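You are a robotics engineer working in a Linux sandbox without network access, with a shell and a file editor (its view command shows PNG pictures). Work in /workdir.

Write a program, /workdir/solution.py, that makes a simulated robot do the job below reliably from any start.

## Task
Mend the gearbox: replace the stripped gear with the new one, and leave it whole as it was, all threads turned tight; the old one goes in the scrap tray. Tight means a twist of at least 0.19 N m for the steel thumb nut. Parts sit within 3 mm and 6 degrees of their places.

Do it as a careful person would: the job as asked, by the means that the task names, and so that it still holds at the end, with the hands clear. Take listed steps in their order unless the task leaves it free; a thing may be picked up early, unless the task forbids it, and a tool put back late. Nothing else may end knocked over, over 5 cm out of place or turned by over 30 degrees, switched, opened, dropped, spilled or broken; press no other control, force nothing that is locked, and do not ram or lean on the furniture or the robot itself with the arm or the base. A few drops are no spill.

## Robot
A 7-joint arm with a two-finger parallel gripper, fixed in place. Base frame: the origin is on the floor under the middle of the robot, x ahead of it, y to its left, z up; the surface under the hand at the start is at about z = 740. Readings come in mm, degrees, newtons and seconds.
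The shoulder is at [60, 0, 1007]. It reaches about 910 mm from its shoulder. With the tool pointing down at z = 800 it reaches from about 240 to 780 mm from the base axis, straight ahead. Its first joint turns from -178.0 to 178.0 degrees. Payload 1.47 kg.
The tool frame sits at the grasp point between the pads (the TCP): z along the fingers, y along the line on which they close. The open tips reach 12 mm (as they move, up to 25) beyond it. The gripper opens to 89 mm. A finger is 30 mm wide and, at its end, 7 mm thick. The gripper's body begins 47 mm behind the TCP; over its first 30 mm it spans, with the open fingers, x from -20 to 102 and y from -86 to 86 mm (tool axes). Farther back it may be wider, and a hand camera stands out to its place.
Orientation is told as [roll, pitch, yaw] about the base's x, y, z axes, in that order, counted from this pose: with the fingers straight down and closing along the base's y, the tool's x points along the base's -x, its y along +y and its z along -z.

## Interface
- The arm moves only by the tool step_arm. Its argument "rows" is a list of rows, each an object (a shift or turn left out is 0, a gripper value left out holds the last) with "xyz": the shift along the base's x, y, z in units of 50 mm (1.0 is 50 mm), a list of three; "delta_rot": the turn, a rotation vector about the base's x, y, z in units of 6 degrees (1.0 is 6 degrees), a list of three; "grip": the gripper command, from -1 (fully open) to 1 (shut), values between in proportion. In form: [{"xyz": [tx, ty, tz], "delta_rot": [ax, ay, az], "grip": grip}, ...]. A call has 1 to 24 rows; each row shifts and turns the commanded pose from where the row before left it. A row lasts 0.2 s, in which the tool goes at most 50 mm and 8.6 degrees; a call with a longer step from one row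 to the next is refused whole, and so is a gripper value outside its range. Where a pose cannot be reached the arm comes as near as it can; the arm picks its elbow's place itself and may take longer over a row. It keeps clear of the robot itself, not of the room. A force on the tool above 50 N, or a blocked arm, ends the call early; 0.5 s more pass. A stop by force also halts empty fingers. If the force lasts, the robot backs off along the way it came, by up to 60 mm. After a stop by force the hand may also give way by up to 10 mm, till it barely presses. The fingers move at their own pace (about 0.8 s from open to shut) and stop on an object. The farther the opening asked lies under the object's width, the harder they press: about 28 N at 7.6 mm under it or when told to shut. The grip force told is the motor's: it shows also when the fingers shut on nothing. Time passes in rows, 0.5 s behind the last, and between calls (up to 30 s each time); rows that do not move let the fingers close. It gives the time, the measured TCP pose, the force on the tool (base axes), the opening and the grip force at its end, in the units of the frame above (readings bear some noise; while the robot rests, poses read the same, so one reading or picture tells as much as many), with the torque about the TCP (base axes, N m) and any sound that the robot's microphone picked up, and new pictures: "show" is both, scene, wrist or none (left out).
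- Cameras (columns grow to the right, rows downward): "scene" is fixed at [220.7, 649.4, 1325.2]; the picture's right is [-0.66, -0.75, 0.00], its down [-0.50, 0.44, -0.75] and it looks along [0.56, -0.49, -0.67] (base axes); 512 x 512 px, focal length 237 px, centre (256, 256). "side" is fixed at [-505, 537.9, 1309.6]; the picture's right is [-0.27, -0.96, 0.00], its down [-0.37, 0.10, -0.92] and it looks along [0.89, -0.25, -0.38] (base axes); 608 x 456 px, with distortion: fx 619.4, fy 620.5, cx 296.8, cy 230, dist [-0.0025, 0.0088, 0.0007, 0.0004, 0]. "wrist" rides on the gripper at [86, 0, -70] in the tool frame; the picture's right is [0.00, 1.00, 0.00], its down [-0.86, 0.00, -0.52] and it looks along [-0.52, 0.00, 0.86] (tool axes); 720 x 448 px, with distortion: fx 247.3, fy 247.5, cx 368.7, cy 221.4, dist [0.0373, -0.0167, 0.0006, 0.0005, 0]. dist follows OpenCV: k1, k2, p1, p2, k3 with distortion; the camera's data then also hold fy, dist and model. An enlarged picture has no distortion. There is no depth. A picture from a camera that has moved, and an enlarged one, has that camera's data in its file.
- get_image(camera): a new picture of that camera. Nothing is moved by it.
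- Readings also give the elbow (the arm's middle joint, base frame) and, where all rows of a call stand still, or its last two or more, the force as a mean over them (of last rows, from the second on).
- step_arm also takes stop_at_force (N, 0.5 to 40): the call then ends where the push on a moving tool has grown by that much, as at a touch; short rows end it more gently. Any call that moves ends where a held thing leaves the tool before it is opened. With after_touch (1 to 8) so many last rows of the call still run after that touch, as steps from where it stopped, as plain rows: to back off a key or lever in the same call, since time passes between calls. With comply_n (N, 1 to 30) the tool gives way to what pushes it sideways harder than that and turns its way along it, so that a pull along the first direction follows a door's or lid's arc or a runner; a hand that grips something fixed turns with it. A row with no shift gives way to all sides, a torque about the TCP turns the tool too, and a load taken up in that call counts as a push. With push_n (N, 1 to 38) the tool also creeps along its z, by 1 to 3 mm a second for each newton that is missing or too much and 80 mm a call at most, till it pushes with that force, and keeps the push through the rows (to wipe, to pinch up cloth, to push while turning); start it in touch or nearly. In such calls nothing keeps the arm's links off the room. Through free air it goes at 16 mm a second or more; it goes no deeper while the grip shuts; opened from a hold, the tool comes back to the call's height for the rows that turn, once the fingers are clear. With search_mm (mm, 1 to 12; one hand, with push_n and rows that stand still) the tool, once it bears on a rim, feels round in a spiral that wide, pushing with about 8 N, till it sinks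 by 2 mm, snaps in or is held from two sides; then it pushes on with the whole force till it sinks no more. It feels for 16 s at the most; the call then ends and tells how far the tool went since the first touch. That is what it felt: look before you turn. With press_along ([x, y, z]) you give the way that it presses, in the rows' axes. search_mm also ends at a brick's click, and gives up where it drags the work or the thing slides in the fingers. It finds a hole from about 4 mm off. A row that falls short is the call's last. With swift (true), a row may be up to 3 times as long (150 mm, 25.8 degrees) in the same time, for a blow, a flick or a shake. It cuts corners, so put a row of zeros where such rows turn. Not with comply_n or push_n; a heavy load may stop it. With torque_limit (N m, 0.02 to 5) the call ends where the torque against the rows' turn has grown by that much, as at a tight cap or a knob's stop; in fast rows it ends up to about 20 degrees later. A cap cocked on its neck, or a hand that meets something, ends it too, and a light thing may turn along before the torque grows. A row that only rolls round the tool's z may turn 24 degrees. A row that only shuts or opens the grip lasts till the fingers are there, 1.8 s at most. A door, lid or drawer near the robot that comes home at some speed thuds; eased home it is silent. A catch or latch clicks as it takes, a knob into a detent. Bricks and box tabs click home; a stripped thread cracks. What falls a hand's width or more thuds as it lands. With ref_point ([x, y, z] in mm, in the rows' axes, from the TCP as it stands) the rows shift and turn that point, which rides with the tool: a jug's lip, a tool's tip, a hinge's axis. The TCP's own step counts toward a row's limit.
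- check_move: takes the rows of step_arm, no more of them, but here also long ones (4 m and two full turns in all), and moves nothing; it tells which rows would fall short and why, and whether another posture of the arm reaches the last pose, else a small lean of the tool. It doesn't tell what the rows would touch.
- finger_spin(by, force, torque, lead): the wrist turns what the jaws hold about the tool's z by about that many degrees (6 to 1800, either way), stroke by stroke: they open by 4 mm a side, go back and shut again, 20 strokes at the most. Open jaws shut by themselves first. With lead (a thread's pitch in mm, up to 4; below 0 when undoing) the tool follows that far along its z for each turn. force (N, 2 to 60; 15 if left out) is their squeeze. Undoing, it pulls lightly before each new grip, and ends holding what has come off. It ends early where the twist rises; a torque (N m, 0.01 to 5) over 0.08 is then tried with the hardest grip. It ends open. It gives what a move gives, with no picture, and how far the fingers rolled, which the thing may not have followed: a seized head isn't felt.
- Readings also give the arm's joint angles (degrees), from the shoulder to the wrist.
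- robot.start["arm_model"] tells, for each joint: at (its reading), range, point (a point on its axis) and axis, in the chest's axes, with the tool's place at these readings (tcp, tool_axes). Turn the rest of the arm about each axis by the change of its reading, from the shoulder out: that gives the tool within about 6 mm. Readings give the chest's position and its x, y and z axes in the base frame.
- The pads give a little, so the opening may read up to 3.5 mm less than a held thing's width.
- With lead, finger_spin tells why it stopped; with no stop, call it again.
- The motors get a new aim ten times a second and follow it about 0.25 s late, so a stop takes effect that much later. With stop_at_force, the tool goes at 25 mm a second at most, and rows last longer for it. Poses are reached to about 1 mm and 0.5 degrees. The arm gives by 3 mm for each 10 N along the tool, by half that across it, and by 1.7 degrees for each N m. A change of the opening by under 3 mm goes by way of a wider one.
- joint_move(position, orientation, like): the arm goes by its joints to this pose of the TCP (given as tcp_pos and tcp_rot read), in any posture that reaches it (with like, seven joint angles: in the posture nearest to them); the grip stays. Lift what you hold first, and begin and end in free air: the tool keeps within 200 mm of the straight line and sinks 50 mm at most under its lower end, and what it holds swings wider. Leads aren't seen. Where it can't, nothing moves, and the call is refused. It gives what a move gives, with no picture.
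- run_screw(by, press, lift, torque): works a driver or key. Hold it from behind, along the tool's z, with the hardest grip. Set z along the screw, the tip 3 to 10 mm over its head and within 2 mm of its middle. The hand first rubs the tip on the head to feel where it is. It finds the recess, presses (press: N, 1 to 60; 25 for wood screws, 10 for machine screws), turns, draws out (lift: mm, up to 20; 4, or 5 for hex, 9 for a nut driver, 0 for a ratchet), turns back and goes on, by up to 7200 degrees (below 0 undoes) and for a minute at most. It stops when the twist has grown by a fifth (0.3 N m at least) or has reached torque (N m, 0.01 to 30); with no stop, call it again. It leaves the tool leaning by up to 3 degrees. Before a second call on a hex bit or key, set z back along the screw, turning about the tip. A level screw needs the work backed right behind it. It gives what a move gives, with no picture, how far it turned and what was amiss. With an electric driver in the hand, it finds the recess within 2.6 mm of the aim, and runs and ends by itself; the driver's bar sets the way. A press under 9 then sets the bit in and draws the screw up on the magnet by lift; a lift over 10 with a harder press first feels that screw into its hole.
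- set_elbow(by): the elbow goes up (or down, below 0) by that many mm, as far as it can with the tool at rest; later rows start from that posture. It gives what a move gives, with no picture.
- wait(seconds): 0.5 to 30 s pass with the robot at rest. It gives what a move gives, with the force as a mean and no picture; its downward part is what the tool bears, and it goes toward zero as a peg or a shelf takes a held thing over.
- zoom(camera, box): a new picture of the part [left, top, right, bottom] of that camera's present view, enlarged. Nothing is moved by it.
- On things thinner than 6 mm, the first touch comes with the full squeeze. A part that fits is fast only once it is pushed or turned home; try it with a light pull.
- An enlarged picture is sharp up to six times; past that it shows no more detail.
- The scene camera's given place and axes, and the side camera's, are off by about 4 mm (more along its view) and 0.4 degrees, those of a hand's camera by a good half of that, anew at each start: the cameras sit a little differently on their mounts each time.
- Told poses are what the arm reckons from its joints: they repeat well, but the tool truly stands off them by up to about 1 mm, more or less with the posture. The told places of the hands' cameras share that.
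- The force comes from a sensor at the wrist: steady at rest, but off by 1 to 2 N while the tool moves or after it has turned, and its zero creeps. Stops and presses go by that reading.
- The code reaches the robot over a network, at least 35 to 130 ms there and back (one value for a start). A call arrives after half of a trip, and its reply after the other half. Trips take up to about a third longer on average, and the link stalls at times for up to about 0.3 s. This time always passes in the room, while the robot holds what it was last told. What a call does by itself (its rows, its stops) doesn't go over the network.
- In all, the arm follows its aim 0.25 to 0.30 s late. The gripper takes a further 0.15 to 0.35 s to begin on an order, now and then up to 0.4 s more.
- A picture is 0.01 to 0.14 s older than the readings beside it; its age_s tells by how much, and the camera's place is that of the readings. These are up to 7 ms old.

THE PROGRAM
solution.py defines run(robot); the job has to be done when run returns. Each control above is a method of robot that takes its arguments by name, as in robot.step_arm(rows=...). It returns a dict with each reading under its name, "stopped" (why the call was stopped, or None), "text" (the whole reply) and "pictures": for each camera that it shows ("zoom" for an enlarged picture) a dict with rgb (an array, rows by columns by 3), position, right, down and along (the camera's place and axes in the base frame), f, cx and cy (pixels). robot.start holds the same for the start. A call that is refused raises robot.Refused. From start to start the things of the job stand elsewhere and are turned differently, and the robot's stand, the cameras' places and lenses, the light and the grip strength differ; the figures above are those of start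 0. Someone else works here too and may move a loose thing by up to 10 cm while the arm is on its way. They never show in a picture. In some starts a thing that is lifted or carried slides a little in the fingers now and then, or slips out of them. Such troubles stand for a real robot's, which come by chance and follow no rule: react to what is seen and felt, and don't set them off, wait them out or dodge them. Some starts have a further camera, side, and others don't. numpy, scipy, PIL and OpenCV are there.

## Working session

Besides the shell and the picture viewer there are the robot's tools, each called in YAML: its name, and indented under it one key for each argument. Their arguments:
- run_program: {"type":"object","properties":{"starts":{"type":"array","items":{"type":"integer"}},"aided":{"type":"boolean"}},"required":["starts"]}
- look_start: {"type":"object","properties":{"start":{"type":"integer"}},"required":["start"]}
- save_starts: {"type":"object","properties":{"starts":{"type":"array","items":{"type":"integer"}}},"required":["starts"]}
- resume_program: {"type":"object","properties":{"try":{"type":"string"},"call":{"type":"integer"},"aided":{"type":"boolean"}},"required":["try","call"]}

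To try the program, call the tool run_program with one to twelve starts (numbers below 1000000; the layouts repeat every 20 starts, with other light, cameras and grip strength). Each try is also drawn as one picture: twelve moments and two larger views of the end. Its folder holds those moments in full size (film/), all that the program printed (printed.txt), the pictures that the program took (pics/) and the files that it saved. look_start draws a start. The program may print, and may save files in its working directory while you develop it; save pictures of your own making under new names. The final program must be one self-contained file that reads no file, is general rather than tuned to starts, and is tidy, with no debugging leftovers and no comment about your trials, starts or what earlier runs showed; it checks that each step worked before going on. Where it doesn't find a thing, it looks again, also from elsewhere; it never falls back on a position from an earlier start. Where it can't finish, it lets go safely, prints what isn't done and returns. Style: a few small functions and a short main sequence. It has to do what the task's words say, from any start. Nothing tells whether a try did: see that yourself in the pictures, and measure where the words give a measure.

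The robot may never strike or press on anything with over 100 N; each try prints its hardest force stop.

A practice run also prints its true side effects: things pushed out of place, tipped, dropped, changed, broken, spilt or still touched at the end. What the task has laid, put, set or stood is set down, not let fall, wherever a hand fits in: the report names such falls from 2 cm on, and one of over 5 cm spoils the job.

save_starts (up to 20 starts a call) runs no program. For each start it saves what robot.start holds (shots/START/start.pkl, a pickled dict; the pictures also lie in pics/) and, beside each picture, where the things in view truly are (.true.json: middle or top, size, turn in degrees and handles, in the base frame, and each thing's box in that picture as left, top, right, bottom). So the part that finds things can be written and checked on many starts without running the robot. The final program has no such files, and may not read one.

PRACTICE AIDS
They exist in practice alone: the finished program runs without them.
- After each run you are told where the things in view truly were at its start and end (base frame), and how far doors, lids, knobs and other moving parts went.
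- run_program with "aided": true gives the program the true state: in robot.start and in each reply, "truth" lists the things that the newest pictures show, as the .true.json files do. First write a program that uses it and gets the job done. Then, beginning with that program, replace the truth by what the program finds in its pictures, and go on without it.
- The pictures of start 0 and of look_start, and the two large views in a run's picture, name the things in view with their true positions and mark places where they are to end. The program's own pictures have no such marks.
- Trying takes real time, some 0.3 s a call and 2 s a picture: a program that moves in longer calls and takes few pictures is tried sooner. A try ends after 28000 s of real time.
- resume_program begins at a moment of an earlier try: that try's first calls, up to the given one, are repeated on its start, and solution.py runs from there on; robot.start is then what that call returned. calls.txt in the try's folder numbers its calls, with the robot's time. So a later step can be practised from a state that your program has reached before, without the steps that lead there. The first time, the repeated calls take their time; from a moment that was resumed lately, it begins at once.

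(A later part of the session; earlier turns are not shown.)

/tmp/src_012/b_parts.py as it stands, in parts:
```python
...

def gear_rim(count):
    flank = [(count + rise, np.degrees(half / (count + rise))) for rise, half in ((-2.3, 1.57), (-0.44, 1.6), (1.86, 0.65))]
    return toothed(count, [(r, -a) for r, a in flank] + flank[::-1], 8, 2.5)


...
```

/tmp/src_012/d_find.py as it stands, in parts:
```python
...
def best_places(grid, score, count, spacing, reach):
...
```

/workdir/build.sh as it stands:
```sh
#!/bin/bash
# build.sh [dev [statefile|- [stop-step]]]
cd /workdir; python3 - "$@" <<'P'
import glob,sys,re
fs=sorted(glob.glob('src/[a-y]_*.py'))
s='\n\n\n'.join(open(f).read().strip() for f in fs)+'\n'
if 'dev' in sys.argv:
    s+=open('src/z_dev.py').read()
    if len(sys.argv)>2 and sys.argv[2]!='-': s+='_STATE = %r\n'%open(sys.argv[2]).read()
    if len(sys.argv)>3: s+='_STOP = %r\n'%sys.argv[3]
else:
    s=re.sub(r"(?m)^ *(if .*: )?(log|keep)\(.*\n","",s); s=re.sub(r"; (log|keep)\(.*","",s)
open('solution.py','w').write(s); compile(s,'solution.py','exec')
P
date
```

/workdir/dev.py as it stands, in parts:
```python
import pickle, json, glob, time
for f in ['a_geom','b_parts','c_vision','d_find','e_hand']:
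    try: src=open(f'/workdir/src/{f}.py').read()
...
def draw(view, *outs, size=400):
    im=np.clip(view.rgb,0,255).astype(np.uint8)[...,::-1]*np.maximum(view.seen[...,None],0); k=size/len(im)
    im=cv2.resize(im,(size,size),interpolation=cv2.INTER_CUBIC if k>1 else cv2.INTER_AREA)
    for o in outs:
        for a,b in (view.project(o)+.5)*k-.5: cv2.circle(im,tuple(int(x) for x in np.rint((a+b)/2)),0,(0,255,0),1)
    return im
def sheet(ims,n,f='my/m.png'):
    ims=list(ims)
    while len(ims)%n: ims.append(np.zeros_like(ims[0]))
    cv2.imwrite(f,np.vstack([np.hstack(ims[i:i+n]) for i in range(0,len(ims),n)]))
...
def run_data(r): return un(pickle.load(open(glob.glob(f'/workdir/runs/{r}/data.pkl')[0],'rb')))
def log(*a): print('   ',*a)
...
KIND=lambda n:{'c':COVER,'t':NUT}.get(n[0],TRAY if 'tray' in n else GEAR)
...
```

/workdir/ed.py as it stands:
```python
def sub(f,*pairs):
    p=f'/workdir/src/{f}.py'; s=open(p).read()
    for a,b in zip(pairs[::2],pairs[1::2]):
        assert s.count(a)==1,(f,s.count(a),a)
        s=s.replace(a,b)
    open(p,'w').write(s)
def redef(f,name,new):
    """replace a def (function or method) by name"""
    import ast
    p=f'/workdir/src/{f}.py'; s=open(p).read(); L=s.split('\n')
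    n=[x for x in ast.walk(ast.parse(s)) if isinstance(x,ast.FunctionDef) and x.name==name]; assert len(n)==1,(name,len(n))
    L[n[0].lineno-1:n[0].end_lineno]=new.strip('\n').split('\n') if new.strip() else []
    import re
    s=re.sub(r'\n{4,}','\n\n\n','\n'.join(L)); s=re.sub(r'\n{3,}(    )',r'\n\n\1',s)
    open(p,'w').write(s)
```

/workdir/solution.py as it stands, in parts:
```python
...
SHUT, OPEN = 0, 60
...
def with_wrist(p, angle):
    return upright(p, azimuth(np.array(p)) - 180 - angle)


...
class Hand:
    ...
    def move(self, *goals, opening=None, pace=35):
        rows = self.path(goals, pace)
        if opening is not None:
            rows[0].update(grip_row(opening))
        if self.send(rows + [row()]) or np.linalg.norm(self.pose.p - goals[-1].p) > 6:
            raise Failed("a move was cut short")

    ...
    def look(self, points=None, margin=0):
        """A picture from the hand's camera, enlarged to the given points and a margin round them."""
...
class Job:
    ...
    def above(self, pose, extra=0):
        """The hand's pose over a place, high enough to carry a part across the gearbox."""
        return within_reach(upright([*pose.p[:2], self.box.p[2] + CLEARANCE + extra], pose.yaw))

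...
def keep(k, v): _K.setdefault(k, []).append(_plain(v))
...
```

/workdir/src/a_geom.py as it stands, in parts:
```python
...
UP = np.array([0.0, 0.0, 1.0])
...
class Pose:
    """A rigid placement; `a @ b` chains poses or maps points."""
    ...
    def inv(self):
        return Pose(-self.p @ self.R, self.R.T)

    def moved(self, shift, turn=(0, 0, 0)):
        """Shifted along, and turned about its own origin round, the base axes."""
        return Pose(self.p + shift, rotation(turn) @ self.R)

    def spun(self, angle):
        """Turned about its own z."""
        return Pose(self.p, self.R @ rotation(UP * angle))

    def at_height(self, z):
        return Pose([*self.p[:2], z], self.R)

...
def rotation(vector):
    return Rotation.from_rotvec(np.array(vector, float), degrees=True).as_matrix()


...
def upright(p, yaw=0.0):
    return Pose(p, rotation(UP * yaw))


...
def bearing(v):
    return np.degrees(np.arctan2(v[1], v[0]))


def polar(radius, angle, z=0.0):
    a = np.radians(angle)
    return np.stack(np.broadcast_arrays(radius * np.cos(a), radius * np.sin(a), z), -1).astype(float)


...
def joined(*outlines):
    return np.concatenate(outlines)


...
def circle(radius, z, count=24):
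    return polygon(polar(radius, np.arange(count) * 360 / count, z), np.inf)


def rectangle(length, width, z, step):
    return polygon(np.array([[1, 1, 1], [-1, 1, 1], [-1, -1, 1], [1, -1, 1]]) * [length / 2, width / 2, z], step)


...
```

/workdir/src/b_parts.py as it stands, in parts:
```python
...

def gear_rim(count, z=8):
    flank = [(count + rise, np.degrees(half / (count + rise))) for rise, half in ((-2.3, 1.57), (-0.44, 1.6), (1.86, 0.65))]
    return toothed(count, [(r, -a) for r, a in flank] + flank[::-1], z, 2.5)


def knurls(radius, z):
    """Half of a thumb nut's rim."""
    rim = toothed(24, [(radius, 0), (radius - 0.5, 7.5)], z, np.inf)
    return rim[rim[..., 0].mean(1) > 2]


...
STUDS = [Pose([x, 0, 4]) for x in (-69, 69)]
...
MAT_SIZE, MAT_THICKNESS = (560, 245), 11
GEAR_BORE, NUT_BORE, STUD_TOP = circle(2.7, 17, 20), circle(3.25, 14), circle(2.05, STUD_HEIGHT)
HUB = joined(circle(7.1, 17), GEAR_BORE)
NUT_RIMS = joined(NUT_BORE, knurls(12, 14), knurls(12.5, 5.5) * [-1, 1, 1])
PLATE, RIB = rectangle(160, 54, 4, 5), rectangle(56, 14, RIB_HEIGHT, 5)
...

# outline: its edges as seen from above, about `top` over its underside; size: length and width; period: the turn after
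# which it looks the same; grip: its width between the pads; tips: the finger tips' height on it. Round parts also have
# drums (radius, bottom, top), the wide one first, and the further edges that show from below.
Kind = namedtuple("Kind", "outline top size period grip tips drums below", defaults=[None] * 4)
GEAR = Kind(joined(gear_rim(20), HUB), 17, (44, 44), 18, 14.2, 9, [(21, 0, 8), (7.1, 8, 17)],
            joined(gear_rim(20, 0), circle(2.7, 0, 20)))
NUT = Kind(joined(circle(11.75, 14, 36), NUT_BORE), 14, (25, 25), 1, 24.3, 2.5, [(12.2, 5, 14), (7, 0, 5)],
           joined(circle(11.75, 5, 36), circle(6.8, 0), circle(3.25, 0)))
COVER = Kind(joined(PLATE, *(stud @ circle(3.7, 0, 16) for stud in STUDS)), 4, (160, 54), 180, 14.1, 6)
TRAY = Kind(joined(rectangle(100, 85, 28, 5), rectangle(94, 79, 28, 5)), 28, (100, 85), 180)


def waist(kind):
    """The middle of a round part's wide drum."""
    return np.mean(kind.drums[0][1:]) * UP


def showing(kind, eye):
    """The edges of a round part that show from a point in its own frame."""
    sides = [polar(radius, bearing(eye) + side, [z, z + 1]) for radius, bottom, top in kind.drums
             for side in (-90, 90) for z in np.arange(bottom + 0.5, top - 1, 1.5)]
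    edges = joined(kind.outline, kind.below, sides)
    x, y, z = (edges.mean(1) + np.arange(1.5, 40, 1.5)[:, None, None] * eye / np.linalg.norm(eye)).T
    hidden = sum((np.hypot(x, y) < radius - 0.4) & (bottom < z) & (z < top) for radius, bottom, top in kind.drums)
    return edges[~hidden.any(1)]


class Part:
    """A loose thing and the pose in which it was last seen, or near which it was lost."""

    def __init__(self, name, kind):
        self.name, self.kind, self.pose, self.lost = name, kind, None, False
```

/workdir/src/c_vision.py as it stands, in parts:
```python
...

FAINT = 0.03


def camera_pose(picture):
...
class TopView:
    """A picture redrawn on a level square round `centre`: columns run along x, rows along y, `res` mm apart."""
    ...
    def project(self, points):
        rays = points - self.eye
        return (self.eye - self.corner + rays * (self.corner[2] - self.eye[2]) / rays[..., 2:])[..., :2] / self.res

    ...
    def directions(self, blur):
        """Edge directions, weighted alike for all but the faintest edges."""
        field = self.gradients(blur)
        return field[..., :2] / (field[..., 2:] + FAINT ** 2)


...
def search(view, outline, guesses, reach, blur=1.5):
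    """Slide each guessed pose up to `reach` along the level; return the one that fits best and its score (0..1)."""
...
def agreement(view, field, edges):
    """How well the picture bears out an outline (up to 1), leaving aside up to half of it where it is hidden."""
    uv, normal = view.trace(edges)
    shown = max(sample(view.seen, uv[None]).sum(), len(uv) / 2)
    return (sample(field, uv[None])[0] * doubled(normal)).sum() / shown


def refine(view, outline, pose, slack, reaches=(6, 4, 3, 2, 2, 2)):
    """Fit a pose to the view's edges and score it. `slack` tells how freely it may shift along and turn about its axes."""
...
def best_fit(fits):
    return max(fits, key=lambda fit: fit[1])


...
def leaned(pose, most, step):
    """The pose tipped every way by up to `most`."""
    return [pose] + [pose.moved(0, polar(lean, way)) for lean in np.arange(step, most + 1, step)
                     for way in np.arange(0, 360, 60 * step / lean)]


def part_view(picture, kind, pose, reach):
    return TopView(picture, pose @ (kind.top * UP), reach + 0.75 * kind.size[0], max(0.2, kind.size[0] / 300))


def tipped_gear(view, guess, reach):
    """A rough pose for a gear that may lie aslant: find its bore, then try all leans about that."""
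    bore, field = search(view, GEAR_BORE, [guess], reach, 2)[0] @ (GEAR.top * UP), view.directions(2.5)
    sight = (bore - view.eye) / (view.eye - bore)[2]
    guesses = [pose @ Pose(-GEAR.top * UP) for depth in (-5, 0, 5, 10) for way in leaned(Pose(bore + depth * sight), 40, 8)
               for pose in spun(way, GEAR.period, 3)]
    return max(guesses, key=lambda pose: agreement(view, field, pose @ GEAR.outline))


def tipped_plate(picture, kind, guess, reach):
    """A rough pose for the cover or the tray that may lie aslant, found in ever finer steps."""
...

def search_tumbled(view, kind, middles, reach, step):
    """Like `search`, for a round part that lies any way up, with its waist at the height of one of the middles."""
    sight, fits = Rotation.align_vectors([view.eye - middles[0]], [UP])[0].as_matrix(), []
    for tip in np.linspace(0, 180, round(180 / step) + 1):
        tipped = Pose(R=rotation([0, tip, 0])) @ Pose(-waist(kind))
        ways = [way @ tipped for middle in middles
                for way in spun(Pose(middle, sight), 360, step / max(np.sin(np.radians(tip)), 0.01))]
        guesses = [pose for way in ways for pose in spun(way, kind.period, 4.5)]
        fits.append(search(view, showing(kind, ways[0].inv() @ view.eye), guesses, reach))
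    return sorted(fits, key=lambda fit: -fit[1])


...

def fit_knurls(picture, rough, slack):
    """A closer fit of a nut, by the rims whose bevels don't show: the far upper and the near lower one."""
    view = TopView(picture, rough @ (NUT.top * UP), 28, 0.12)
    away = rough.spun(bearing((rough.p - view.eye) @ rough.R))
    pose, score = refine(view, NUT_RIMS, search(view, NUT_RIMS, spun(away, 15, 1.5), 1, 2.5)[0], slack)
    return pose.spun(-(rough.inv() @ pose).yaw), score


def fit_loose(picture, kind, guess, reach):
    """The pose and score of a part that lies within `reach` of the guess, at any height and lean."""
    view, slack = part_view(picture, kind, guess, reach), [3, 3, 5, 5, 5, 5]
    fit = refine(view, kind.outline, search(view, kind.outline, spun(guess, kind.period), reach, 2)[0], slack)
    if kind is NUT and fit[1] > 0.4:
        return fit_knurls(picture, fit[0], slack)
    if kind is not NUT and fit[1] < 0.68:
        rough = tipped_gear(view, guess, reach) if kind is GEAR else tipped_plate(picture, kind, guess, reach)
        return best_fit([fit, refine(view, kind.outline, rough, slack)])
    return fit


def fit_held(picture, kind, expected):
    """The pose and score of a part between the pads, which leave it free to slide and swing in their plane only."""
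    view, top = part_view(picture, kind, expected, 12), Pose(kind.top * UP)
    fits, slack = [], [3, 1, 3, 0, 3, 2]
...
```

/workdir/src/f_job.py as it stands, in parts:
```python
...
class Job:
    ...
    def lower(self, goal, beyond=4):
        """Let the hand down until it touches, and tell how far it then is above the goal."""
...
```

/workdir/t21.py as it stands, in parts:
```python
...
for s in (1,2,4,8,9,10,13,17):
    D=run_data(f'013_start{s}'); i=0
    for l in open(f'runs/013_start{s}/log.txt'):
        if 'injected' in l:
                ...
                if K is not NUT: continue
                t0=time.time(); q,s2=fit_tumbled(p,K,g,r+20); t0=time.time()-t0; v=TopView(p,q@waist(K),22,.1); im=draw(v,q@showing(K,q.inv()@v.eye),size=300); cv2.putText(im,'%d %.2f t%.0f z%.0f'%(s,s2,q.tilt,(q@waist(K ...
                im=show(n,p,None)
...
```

View /workdir/my/m.png

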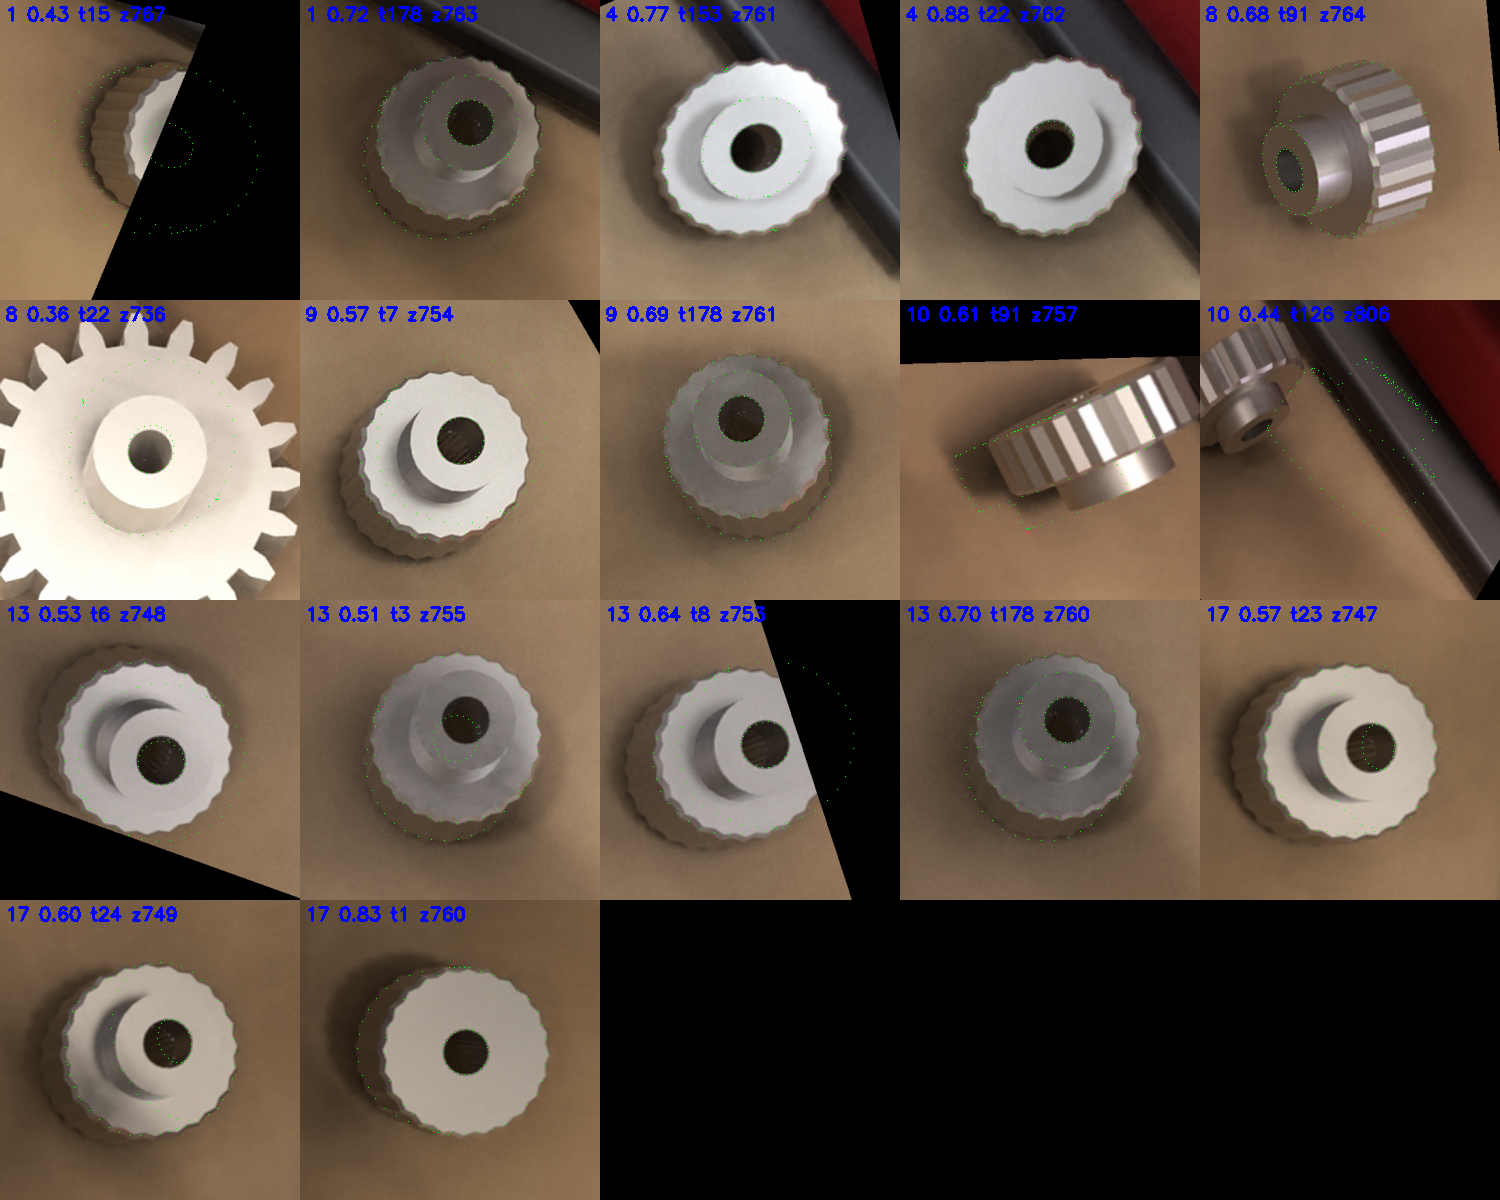

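```bash
cd /workdir && cp -r src /tmp/src_014 && python3 - <<'E'
from ed import *
s=open('src/b_parts.py').read()
a=s.index('# outline: its edges'); 
s=s[:a]+'''# outline: its edges as seen from above, about `top` over its underside; size: length and width; period: the turn after
# which it looks the same; grip: its width between the pads; tips: the finger tips' height on it.
Kind = namedtuple("Kind", "outline top size period grip tips", defaults=[None, None])
GEAR = Kind(joined(gear_rim(20), HUB), 17, (44, 44), 18, 14.2, 9)
NUT = Kind(joined(circle(11.75, 14, 36), NUT_BORE), 14, (25, 25), 1, 24.3, 2.5)
COVER = Kind(joined(PLATE, *(stud @ circle(3.7, 0, 16) for stud in STUDS)), 4, (160, 54), 180, 14.1, 6)
TRAY = Kind(joined(rectangle(100, 85, 28, 5), rectangle(94, 79, 28, 5)), 28, (100, 85), 180)

# A nut lies upright, on its rim or upside down. The middle of its knurled drum, its waist, is then this high:
WAIST_HEIGHTS = [9.5, 12.2, 4.5]
TUMBLES = [Pose(height * UP, rotation([0, -90 * quarters, 0])) @ Pose(-WAIST_HEIGHTS[0] * UP)
           for quarters, height in enumerate(WAIST_HEIGHTS)]


def nut_edges(quarters, eye):
    """The edges that show of a nut which has tumbled over by some quarter turns, as seen from a point."""
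    eye, drums = TUMBLES[quarters].inv() @ eye, [(12.2, 5.5, 13.5), (7, 0, 5.5)]
    sides = [polar(radius, bearing(eye) + side, [z, z + 1]) for radius, bottom, top in drums
             for side in (-90, 90) for z in np.arange(bottom + 0.5, top - 1, 1.5)]
    edges = joined(sides, circle(12.2, 13.5, 36), circle(12.2, 5.5, 36), circle(7, 0, 12), circle(3.25, 0), NUT_BORE)
    x, y, z = (edges.mean(1) + np.arange(1.5, 40, 1.5)[:, None, None] * eye / np.linalg.norm(eye)).T
    hidden = sum((np.hypot(x, y) < radius - 0.4) & (bottom < z) & (z < top) for radius, bottom, top in drums)
    return TUMBLES[quarters] @ edges[~hidden.any(1)]


class Part:
    """A loose thing: the pose where it was last seen or lost, and the quarter turns by which it has tumbled over there."""

    def __init__(self, name, kind):
        self.name, self.kind = name, kind
        self.pose, self.lost, self.quarters = None, False, 0
'''
s=s.replace('def gear_rim(count, z=8):','def gear_rim(count):').replace('flank[::-1], z, 2.5)','flank[::-1], 8, 2.5)')
open('src/b_parts.py','w').write(s)
redef('c_vision','search_tumbled','')
redef('c_vision','fit_tumbled','''
def fit_tumbled(picture, guess, reach, quarters):
    """The pose and score of a nut that has tumbled over by some quarter turns, and may lean on something."""
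    view, fits = TopView(picture, guess.p + 10 * UP, reach + 25, 0.5), []
    for way in spun(upright(guess.p), 360, 12) if quarters == 1 else leaned(upright(guess.p), 28, 14):
        guesses = [way.moved(z * UP) for z in (-MAT_THICKNESS, 0, 8)]
        fits.append(search(view, nut_edges(quarters, way.inv() @ view.eye), guesses, reach))
    pose, score = best_fit(fits)
    for res in (0.4, 0.2):
        close = TopView(picture, pose.p + 10 * UP, 28, res)
        pose, score = refine(close, nut_edges(quarters, pose.inv() @ view.eye), pose, [4, 4, 4, 6 * (quarters != 1), 6, 6])
    return pose, score
''')
E
cat > t22.py <<'E'
exec(open('dev.py').read())
ims=[]
for s in (1,4,8,9,10,13,17):
    D=run_data(f'013_start{s}'); i=0
    for l in open(f'runs/013_start{s}/log.txt'):
        if 'injected drop thumb' in l:
            for n,p,g,r,pose,sc in D['sees'][i:i+3]:
                if KIND(n) is not NUT: continue
                t0=time.time(); F=[fit_tumbled(p,g,r+10,k) for k in range(3)]; t0=time.time()-t0
                k=int(np.argmax([f[1] for f in F])); q=F[k][0]
                v=TopView(p,q.p+8*UP,22,.1); im=draw(v,q@nut_edges(k,q.inv()@v.eye),size=220)
                cv2.putText(im,'%d q%d t%.0f z%.0f %.1fs'%(s,k,q.tilt,q.p[2],t0),(5,20),0,.5,(255,0,0),2); cv2.putText(im,' '.join('%.2f'%f[1] for f in F),(5,210),0,.6,(0,255,255),2); ims.append(im)
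        i+=l.strip().startswith('sees')
sheet(ims,7)
E
python3 t22.py
```

```text
(no output)
```

View /workdir/my/m.png

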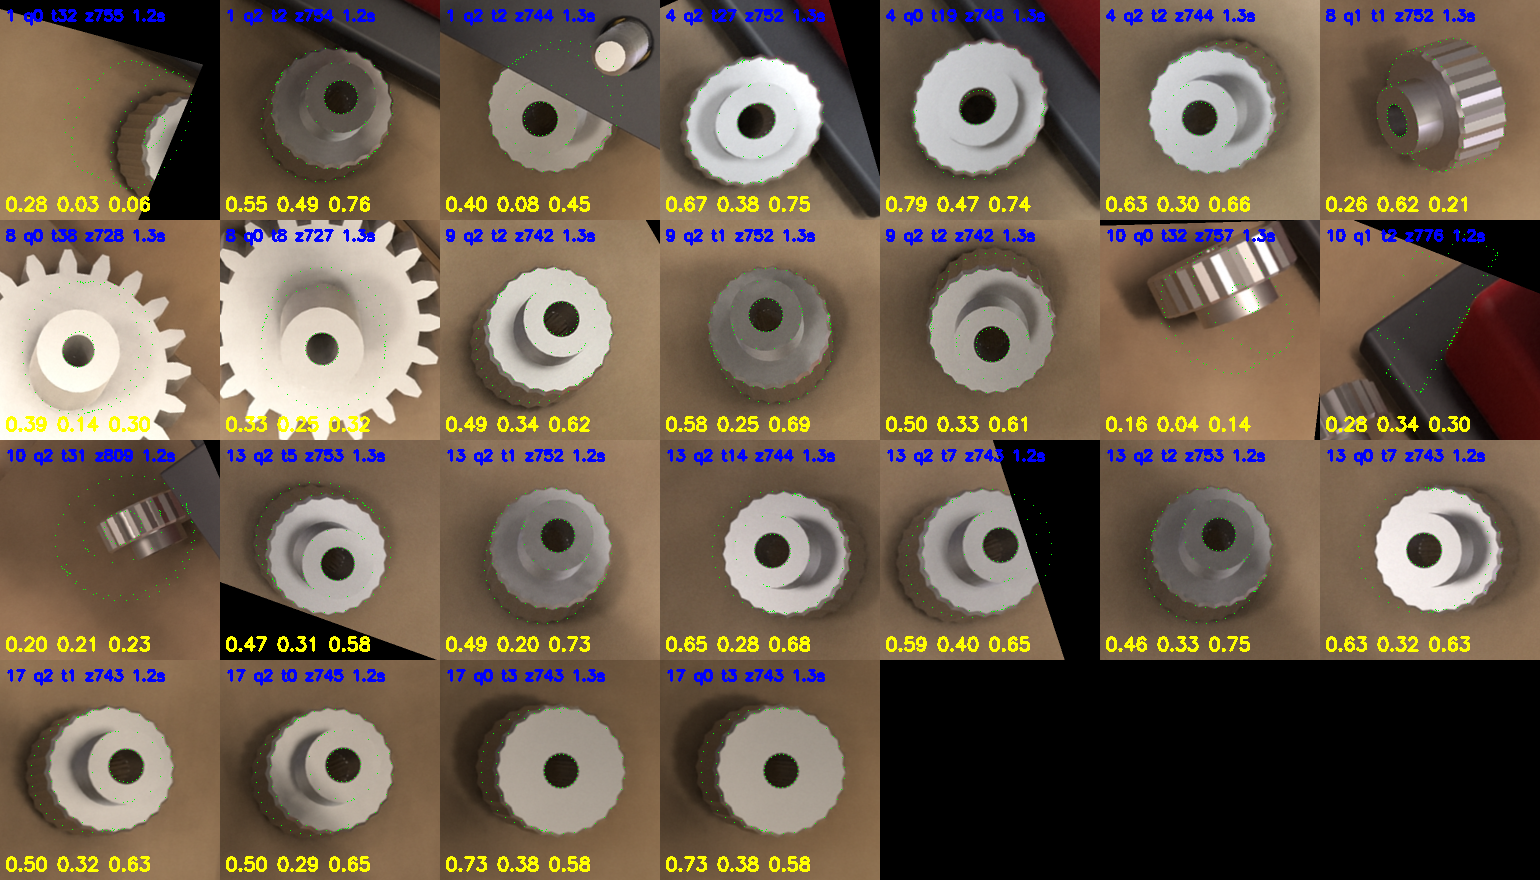

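```bash
cd /workdir && python3 - <<'E'
from ed import *
sub('b_parts','NUT_RIMS = joined(NUT_BORE, knurls(12, 14), knurls(12.5, 5.5) * [-1, 1, 1])','NUT_RIMS = joined(knurls(12, 14), knurls(12.5, 5.5) * [-1, 1, 1])')
redef('b_parts','nut_edges','''
def nut_edges(quarters, eye):
    """The edges that show of a nut which has tumbled over by some quarter turns, as seen from a point."""
    eye, drums = TUMBLES[quarters].inv() @ eye, [(12, 5, 14, 20), (7, 0, 5, 180)]
    sides = [polar(radius, bearing(eye) + side, [z, z + 1]) for radius, bottom, top, spacing in drums
             for side in range(-90, 91, spacing) for z in np.arange(bottom + 1, top - 1, 2.5)]
    edges = joined(sides, NUT.outline, circle(11.75, 5, 36), circle(7, 0, 12), circle(3.25, 0))
    x, y, z = (edges.mean(1) + np.arange(1.5, 40, 1.5)[:, None, None] * eye / np.linalg.norm(eye)).T
    hidden = sum((np.hypot(x, y) < radius - 0.4) & (bottom < z) & (z < top) for radius, bottom, top, _ in drums)
    return TUMBLES[quarters] @ edges[~hidden.any(1)]
''')
redef('c_vision','fit_knurls','''
def fit_knurls(picture, rough, slack, upside_down=False):
    """A closer fit of a nut, by its bore and the rims whose bevels don't show: the far upper and the near lower one."""
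    view, edges = TopView(picture, rough @ (NUT.top * UP), 28, 0.12), joined(NUT_BORE, NUT_RIMS - 5 * upside_down * UP)
    away = rough.spun(bearing((rough.p - view.eye) @ rough.R))
    pose, score = refine(view, edges, search(view, edges, spun(away, 15, 1.5), 1, 2.5)[0], slack)
    return pose.spun(-(rough.inv() @ pose).yaw), score
''')
redef('c_vision','fit_tumbled','''
def fit_tumbled(picture, guess, reach, quarters):
    """The pose and score of a nut that has tumbled over by some quarter turns, and may lean on something."""
    view, fits = TopView(picture, guess.p + 10 * UP, reach + 25, 0.4), []
    for way in spun(upright(guess.p), 360, 12) if quarters == 1 else leaned(upright(guess.p), 28, 14):
        guesses = [way.moved(z * UP) for z in (-MAT_THICKNESS, 0, 8)]
        fits.append(search(view, nut_edges(quarters, way.inv() @ view.eye), guesses, reach, 2))
    pose, slack = best_fit(fits)[0], [3, 3, 5, 5 * (quarters != 1), 5, 5]
    for view in (view, TopView(picture, pose.p + 10 * UP, 28, 0.2)):
        pose, score = refine(view, nut_edges(quarters, pose.inv() @ view.eye), pose, slack)
    return (pose, score) if quarters == 1 else fit_knurls(picture, pose, slack, quarters == 2)
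''')
E
python3 t22.py; cp my/m.png my/m2.png
cat > t23.py <<'E'
exec(open('dev.py').read())
ims=[]
for s in (1,2,4,8,9,10,13,17):
    D=run_data(f'013_start{s}')
    for p,near in D['scan'][:2]:
        v=TopView(p,near.p+10*UP,140,1)
        f=v.directions(1.0); sm=lambda a:cv2.GaussianBlur(a,(0,0),8)
        sc=sm(np.linalg.norm(f,axis=2))-np.linalg.norm(sm(f),axis=2)
        im=draw(v,size=380)
        for q in best_places(v.grid,sc*(sc>.08),6,30,2000):
            u=v.project(q); cv2.putText(im,'%.2f'%sc[int(round(u[1])),int(round(u[0]))],tuple((u*380/280).astype(int).tolist()),0,.45,(0,255,0),1)
        ims.append(im)
sheet(ims,4)
E
python3 t23.py
```

```text
(no output)
```

View /workdir/my/m2.png

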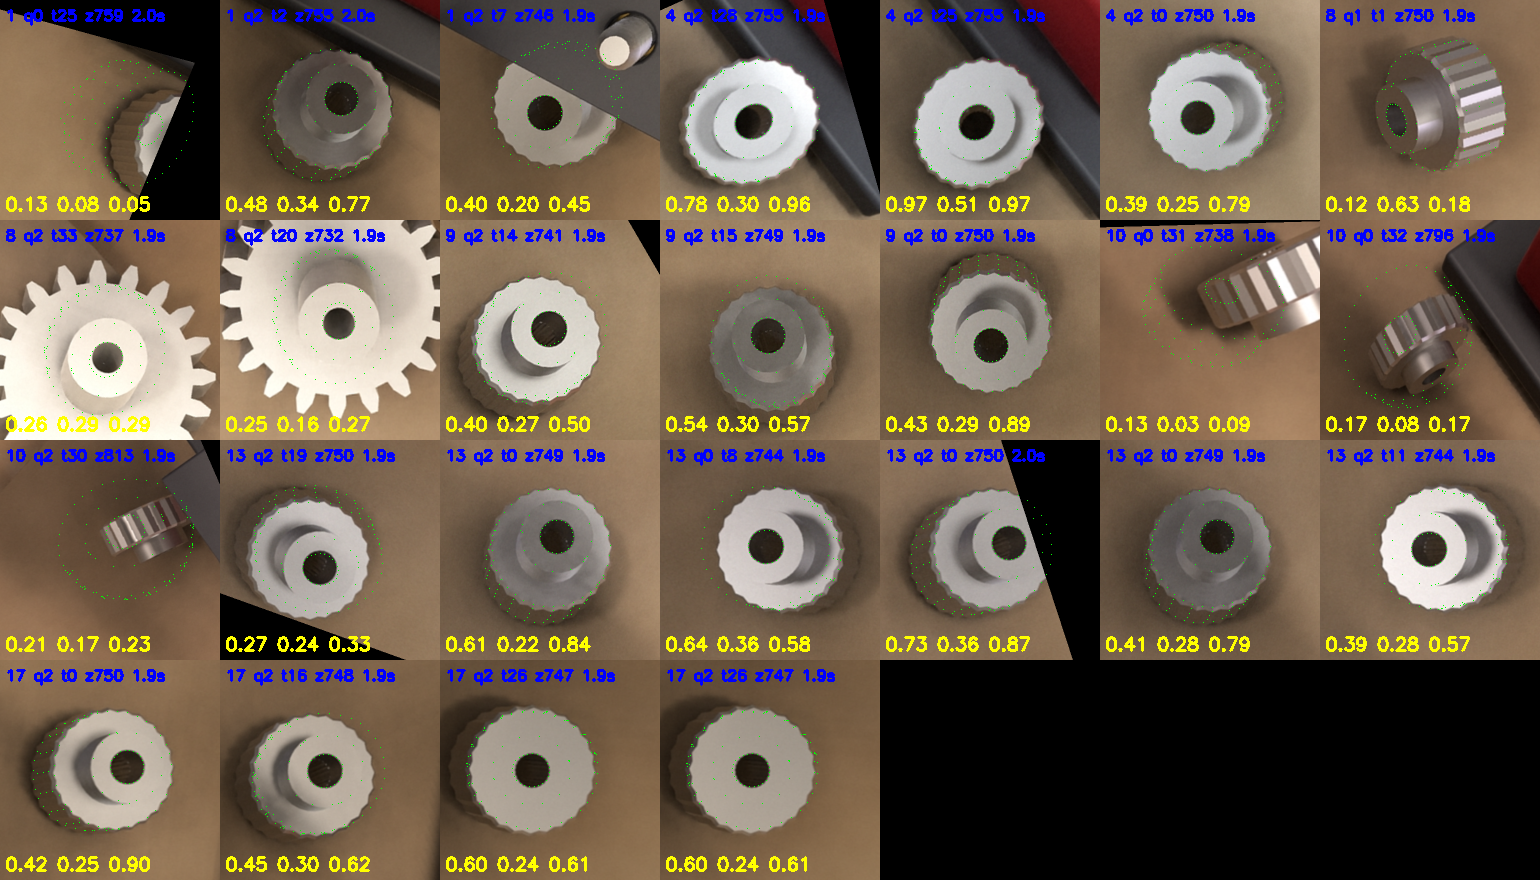

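View /workdir/my/m.png

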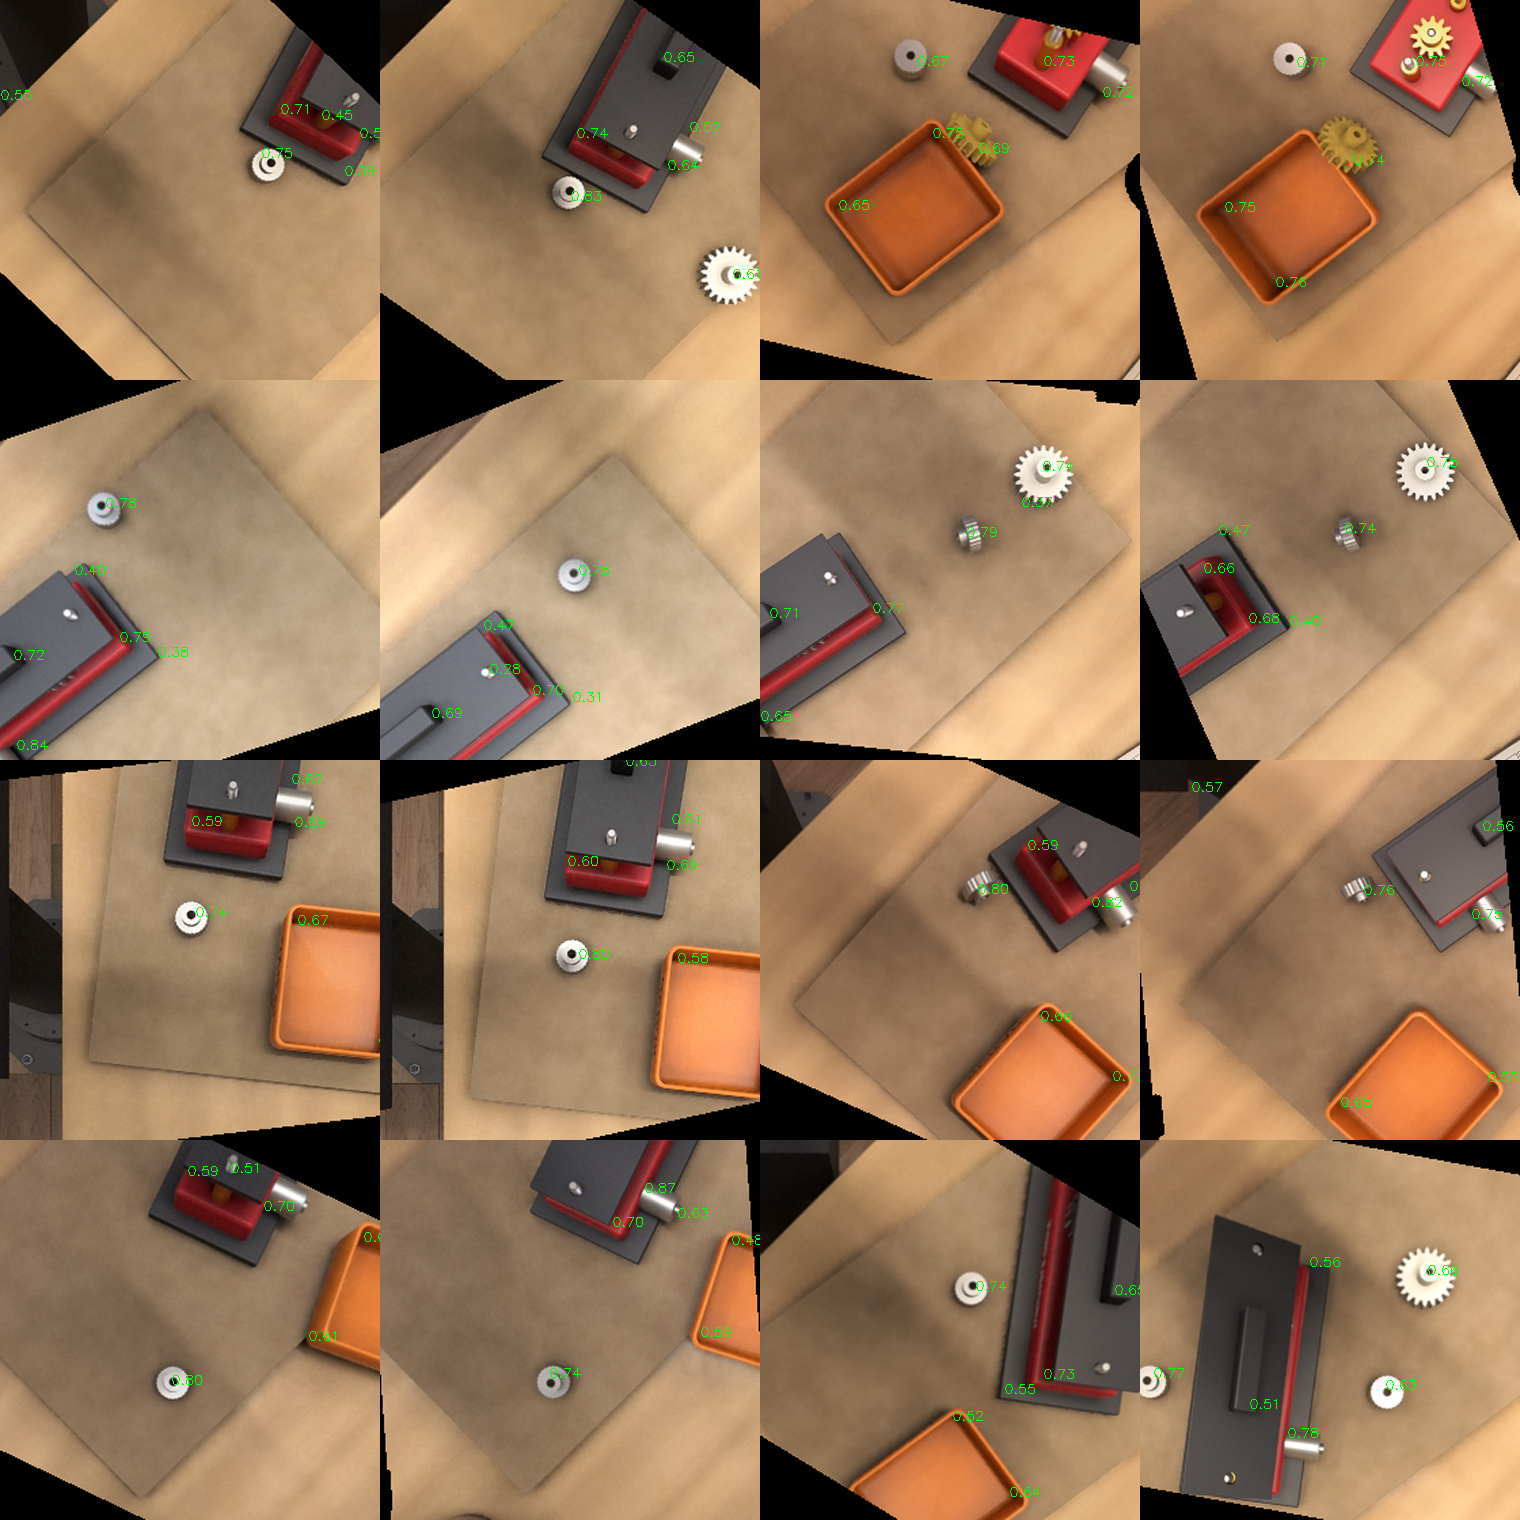

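```bash
cd /workdir && python3 - <<'E'
from ed import *
s=open('src/b_parts.py').read()
a=s.index('# A nut lies upright'); b=s.index('class Part:')
s=s[:a]+'''# A nut lies upright, on its rim with its collar toward +x, or upside down. Its knurled drum's middle is then this high:
WAISTS = [9.5, 12.2, 4.5]
ON_RIM = Pose(WAISTS[1] * UP, rotation([0, -90, 0])) @ Pose(-WAISTS[0] * UP)


def flat_nut(quarters):
    """The bore of an upright or upturned nut and the rims whose bevels don't show from -x: far upper and near lower."""
    return joined(NUT_BORE, NUT_RIMS + (WAISTS[quarters] - WAISTS[0]) * UP)


def nut_on_rim(eye):
    """The edges that show of a nut on its rim, as seen from a point."""
    eye, drums = ON_RIM.inv() @ eye, [(12, 5, 14, 20), (7, 0, 5, 180)]
    sides = [polar(radius, bearing(eye) + side, [z, z + 1]) for radius, bottom, top, spacing in drums
             for side in range(-90, 91, spacing) for z in np.arange(bottom + 1, top - 1, 2.5)]
    edges = joined(sides, NUT.outline, circle(11.75, 5, 36), circle(7, 0), circle(3.25, 0))
    x, y, z = (edges.mean(1) + np.arange(1.5, 40, 1.5)[:, None, None] * eye / np.linalg.norm(eye)).T
    hidden = sum((np.hypot(x, y) < radius - 0.4) & (bottom < z) & (z < top) for radius, bottom, top, _ in drums)
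    return ON_RIM @ edges[~hidden.any(1)]


'''+s[b:]
open('src/b_parts.py','w').write(s)
redef('c_vision','tipped_gear','''
def tipped_wheel(view, kind, edges, rough):
    """A rough pose for a gear or a nut that may lie aslant: all leans are tried about the bore, where `rough` has it."""
    bore, field = rough @ (kind.top * UP), view.directions(2.5)
    sight = (bore - view.eye) / (view.eye - bore)[2]
    ways = [way for depth in range(-8, 13, 4) for way in leaned(upright(bore + depth * sight, bearing(sight)), 56, 7)]
    guesses = [pose @ Pose(-kind.top * UP) for way in ways for pose in spun(way, kind.period, 3)]
    return max(guesses, key=lambda pose: agreement(view, field, pose @ edges))
''')
redef('c_vision','fit_tumbled','')
redef('c_vision','fit_knurls','''
def fit_knurls(picture, rough, slack, quarters=0):
    """A closer fit of a nut that lies upright or upside down."""
    view, edges = TopView(picture, rough @ (NUT.top * UP), 28, 0.12), flat_nut(quarters)
    away = rough.spun(bearing((rough.p - view.eye) @ rough.R))
    pose, score = refine(view, edges, search(view, edges, spun(away, 15, 1.5), 1, 2.5)[0], slack)
    return pose.spun(-(rough.inv() @ pose).yaw), score


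def fit_tumbled(picture, guess, reach, quarters):
    """The pose and score of a nut that has tumbled over by some quarter turns, and may lean on something."""
    view, guess = part_view(picture, NUT, guess, reach + 5), upright(guess.p)
    if quarters != 1:
        face = joined(circle(11.75, WAISTS[quarters] + 4.5, 36), NUT_BORE)
        bore, _ = search(view, NUT_BORE, [search(view, face, [guess], reach, 3)[0]], 6, 2)
        roughs = [bore, tipped_wheel(view, NUT, flat_nut(quarters), bore)]
        return best_fit(fit_knurls(picture, rough, LOOSE, quarters) for rough in roughs)
    coarse = TopView(picture, guess @ ON_RIM.p, reach + 25, 0.5)
    pose, _ = best_fit(search(coarse, nut_on_rim(way.inv() @ view.eye), [way, way.moved(-MAT_THICKNESS * UP)], reach)
                       for way in spun(guess, 360, 10))
    return refine(view, nut_on_rim(pose.inv() @ view.eye), pose, [3, 3, 1, 0, 1, 5])
''')
redef('c_vision','fit_loose','''
def fit_loose(picture, kind, guess, reach):
    """The pose and score of a part that lies within `reach` of the guess, at any height and lean."""
    view = part_view(picture, kind, guess, reach)
    fit = refine(view, kind.outline, search(view, kind.outline, spun(guess, kind.period), reach, 2)[0], LOOSE)
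    if kind is NUT:
        return fit_knurls(picture, fit[0], LOOSE) if fit[1] > 0.4 else fit
    if fit[1] > 0.68:
        return fit
    if kind is GEAR:
        rough = tipped_wheel(view, GEAR, GEAR.outline, search(view, GEAR_BORE, [guess], reach, 2)[0])
    else:
        rough = tipped_plate(picture, kind, guess, reach)
    return best_fit([fit, refine(view, kind.outline, rough, LOOSE)])
''')
sub('c_vision','FAINT = 0.03\n','FAINT = 0.03\nLOOSE = [3, 3, 5, 5, 5, 5]\n')
E
sed -i 's/q@nut_edges(k,q.inv()@v.eye)/q@(nut_on_rim(q.inv()@v.eye) if k==1 else flat_nut(k))/; s/t0=time.time(); F=/g=g.at_height(750.5); t0=time.time(); F=/; s/r+10/r+25/' t22.py; python3 t22.py
```

```text
(no output)
```

View /workdir/my/m.png

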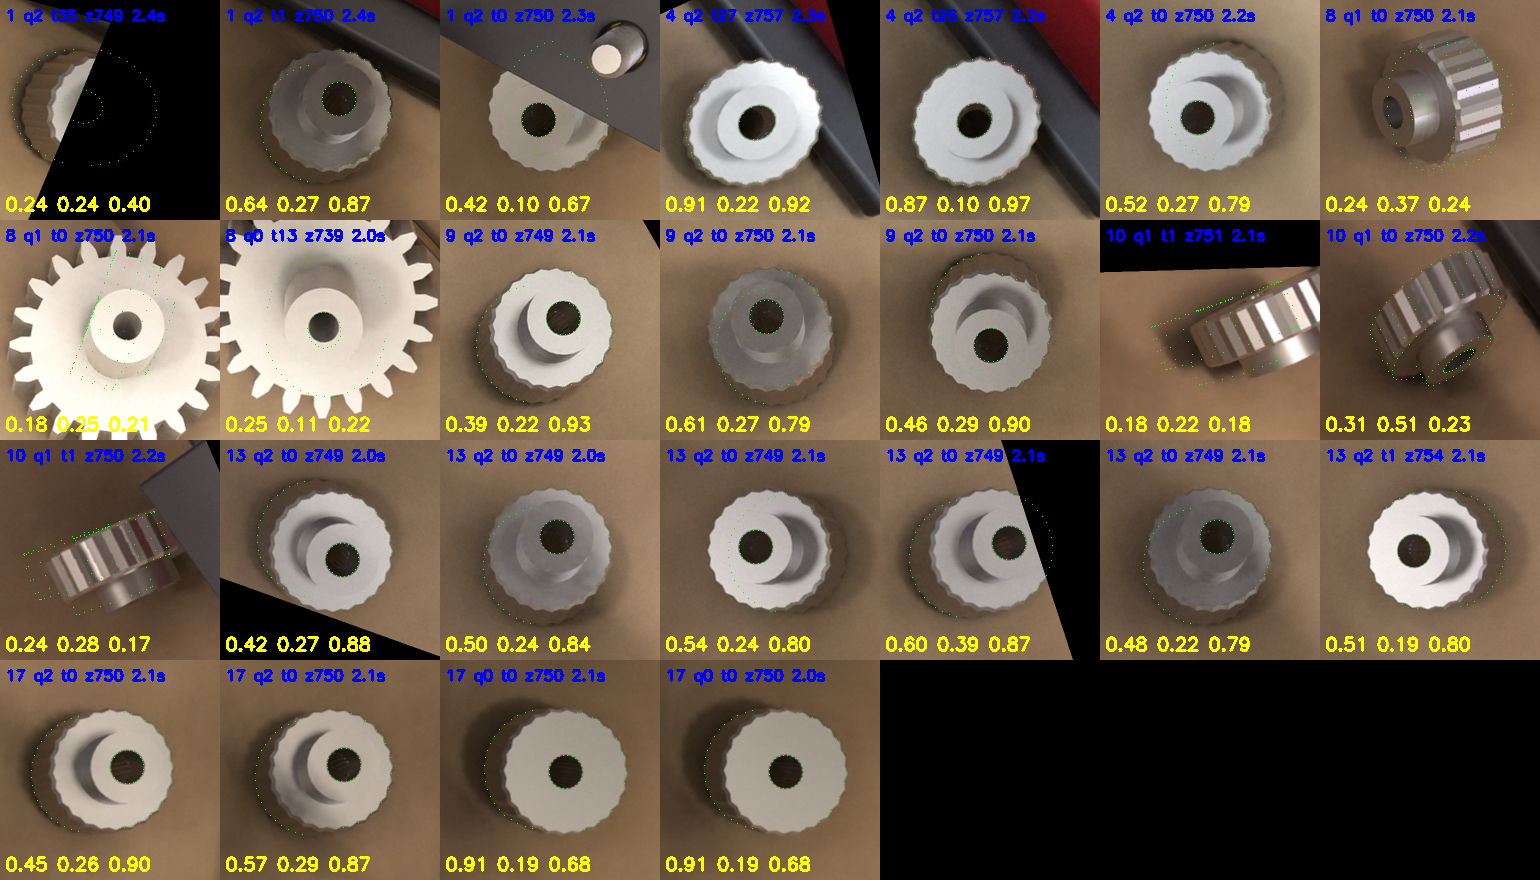

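```bash
cd /workdir && grep -B1 -A3 injected runs/013_start8/log.txt runs/013_start10/log.txt | cut -c1-150; ls runs/013_start8/state* runs/013_start10/state*; cat > t24.py <<'E'
exec(open('dev.py').read())
for s in (8,10):
    D=run_data(f'013_start{s}')
    for n,p,g,r,pose,sc in [x for x in D['sees'] if x[0][0]=='t'][:3]:
        q,sc=fit_tumbled(p,g.at_height(750.5),50,1); print(s,q.p,q.yaw,sc)
E
python3 t24.py
```

```text
runs/013_start8/log.txt-45 t105 544.6 349.4 871.7 | -0.2 0.2 -5.0 F 0.3 -0.2 0.3 Mz 0.0 w 0.0 23 q7 -129
runs/013_start8/log.txt:    TROUBLE injected drop thumb nut [-141.62  -25.82   65.9 ]
runs/013_start8/log.txt-    TROUBLE a move was cut short
runs/013_start8/log.txt-46 t106 544.5 349.0 871.7 | 0.2 0.2 -5.0 F 0.1 -0.2 0.1 Mz 0.01 w 59.9 0 q7 -130
runs/013_start8/log.txt-    sees thumb nut [549.87 326.61 749.89] [  5.37 -22.7   -0.91] tilt 5.65 score 0.31
--
runs/013_start10/log.txt-75 t189 322.1 365.7 814.4 | 0.0 0.1 6.5 F 0.1 -0.1 0.1 Mz 0.0 w 0.0 22 q7 -123
runs/013_start10/log.txt:    TROUBLE injected drop thumb nut [155.41   3.17   8.9 ]
runs/013_start10/log.txt-    TROUBLE a move was cut short
runs/013_start10/log.txt-76 t190 321.9 365.2 871.3 | -0.2 -0.1 6.6 F 0.2 0.0 -0.1 Mz 0.0 w 60.5 0 q7 -129
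runs/013_start10/log.txt-    sees thumb nut [323.89 340.4  750.04] [  1.83 -25.3   -0.46] tilt 0.8 score 0.06
runs/013_start10/state_0.txt
runs/013_start10/state_20.txt
runs/013_start10/state_22.txt
runs/013_start10/state_52.txt
runs/013_start8/state_0.txt
runs/013_start8/state_20.txt
runs/013_start8/state_22.txt
8 [559.88 324.   750.24] -11.247527142105152 0.3719759941101074
8 [612.24 273.6  750.39] 20.689416793704112 0.2504523992538452
8 [596.85 262.71 750.44] -1.4950911568587235 0.11177366562472045
10 [574.18 212.04 750.55] -18.551390339629567 0.22608649346136278
10 [335.01 321.23 750.51] 70.82395970276865 0.21609802544116974
10 [342.55 319.84 750.2 ] 61.18695415406026 0.5050435579740085
```

```bash
cd /workdir && ./build.sh dev runs/013_start8/state_22.txt && cat >> solution.py <<'E'
def _views(job):
    hand = job.hand; hand.now = hand.robot.start; hand.aim = hand.pose
    at = Pose([559.9, 324, job.bench.z])
    for wrist in range(-165, 166, 22):
        hand.move(job.above(with_wrist(at.p, wrist)), opening=OPEN)
        keep('views', [hand.look(at @ (14 * UP), 37), at])
STEPS = [("take off the first nut", _views)]
stand_clear = lambda job: None
E
```

```text
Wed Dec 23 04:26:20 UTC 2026
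```

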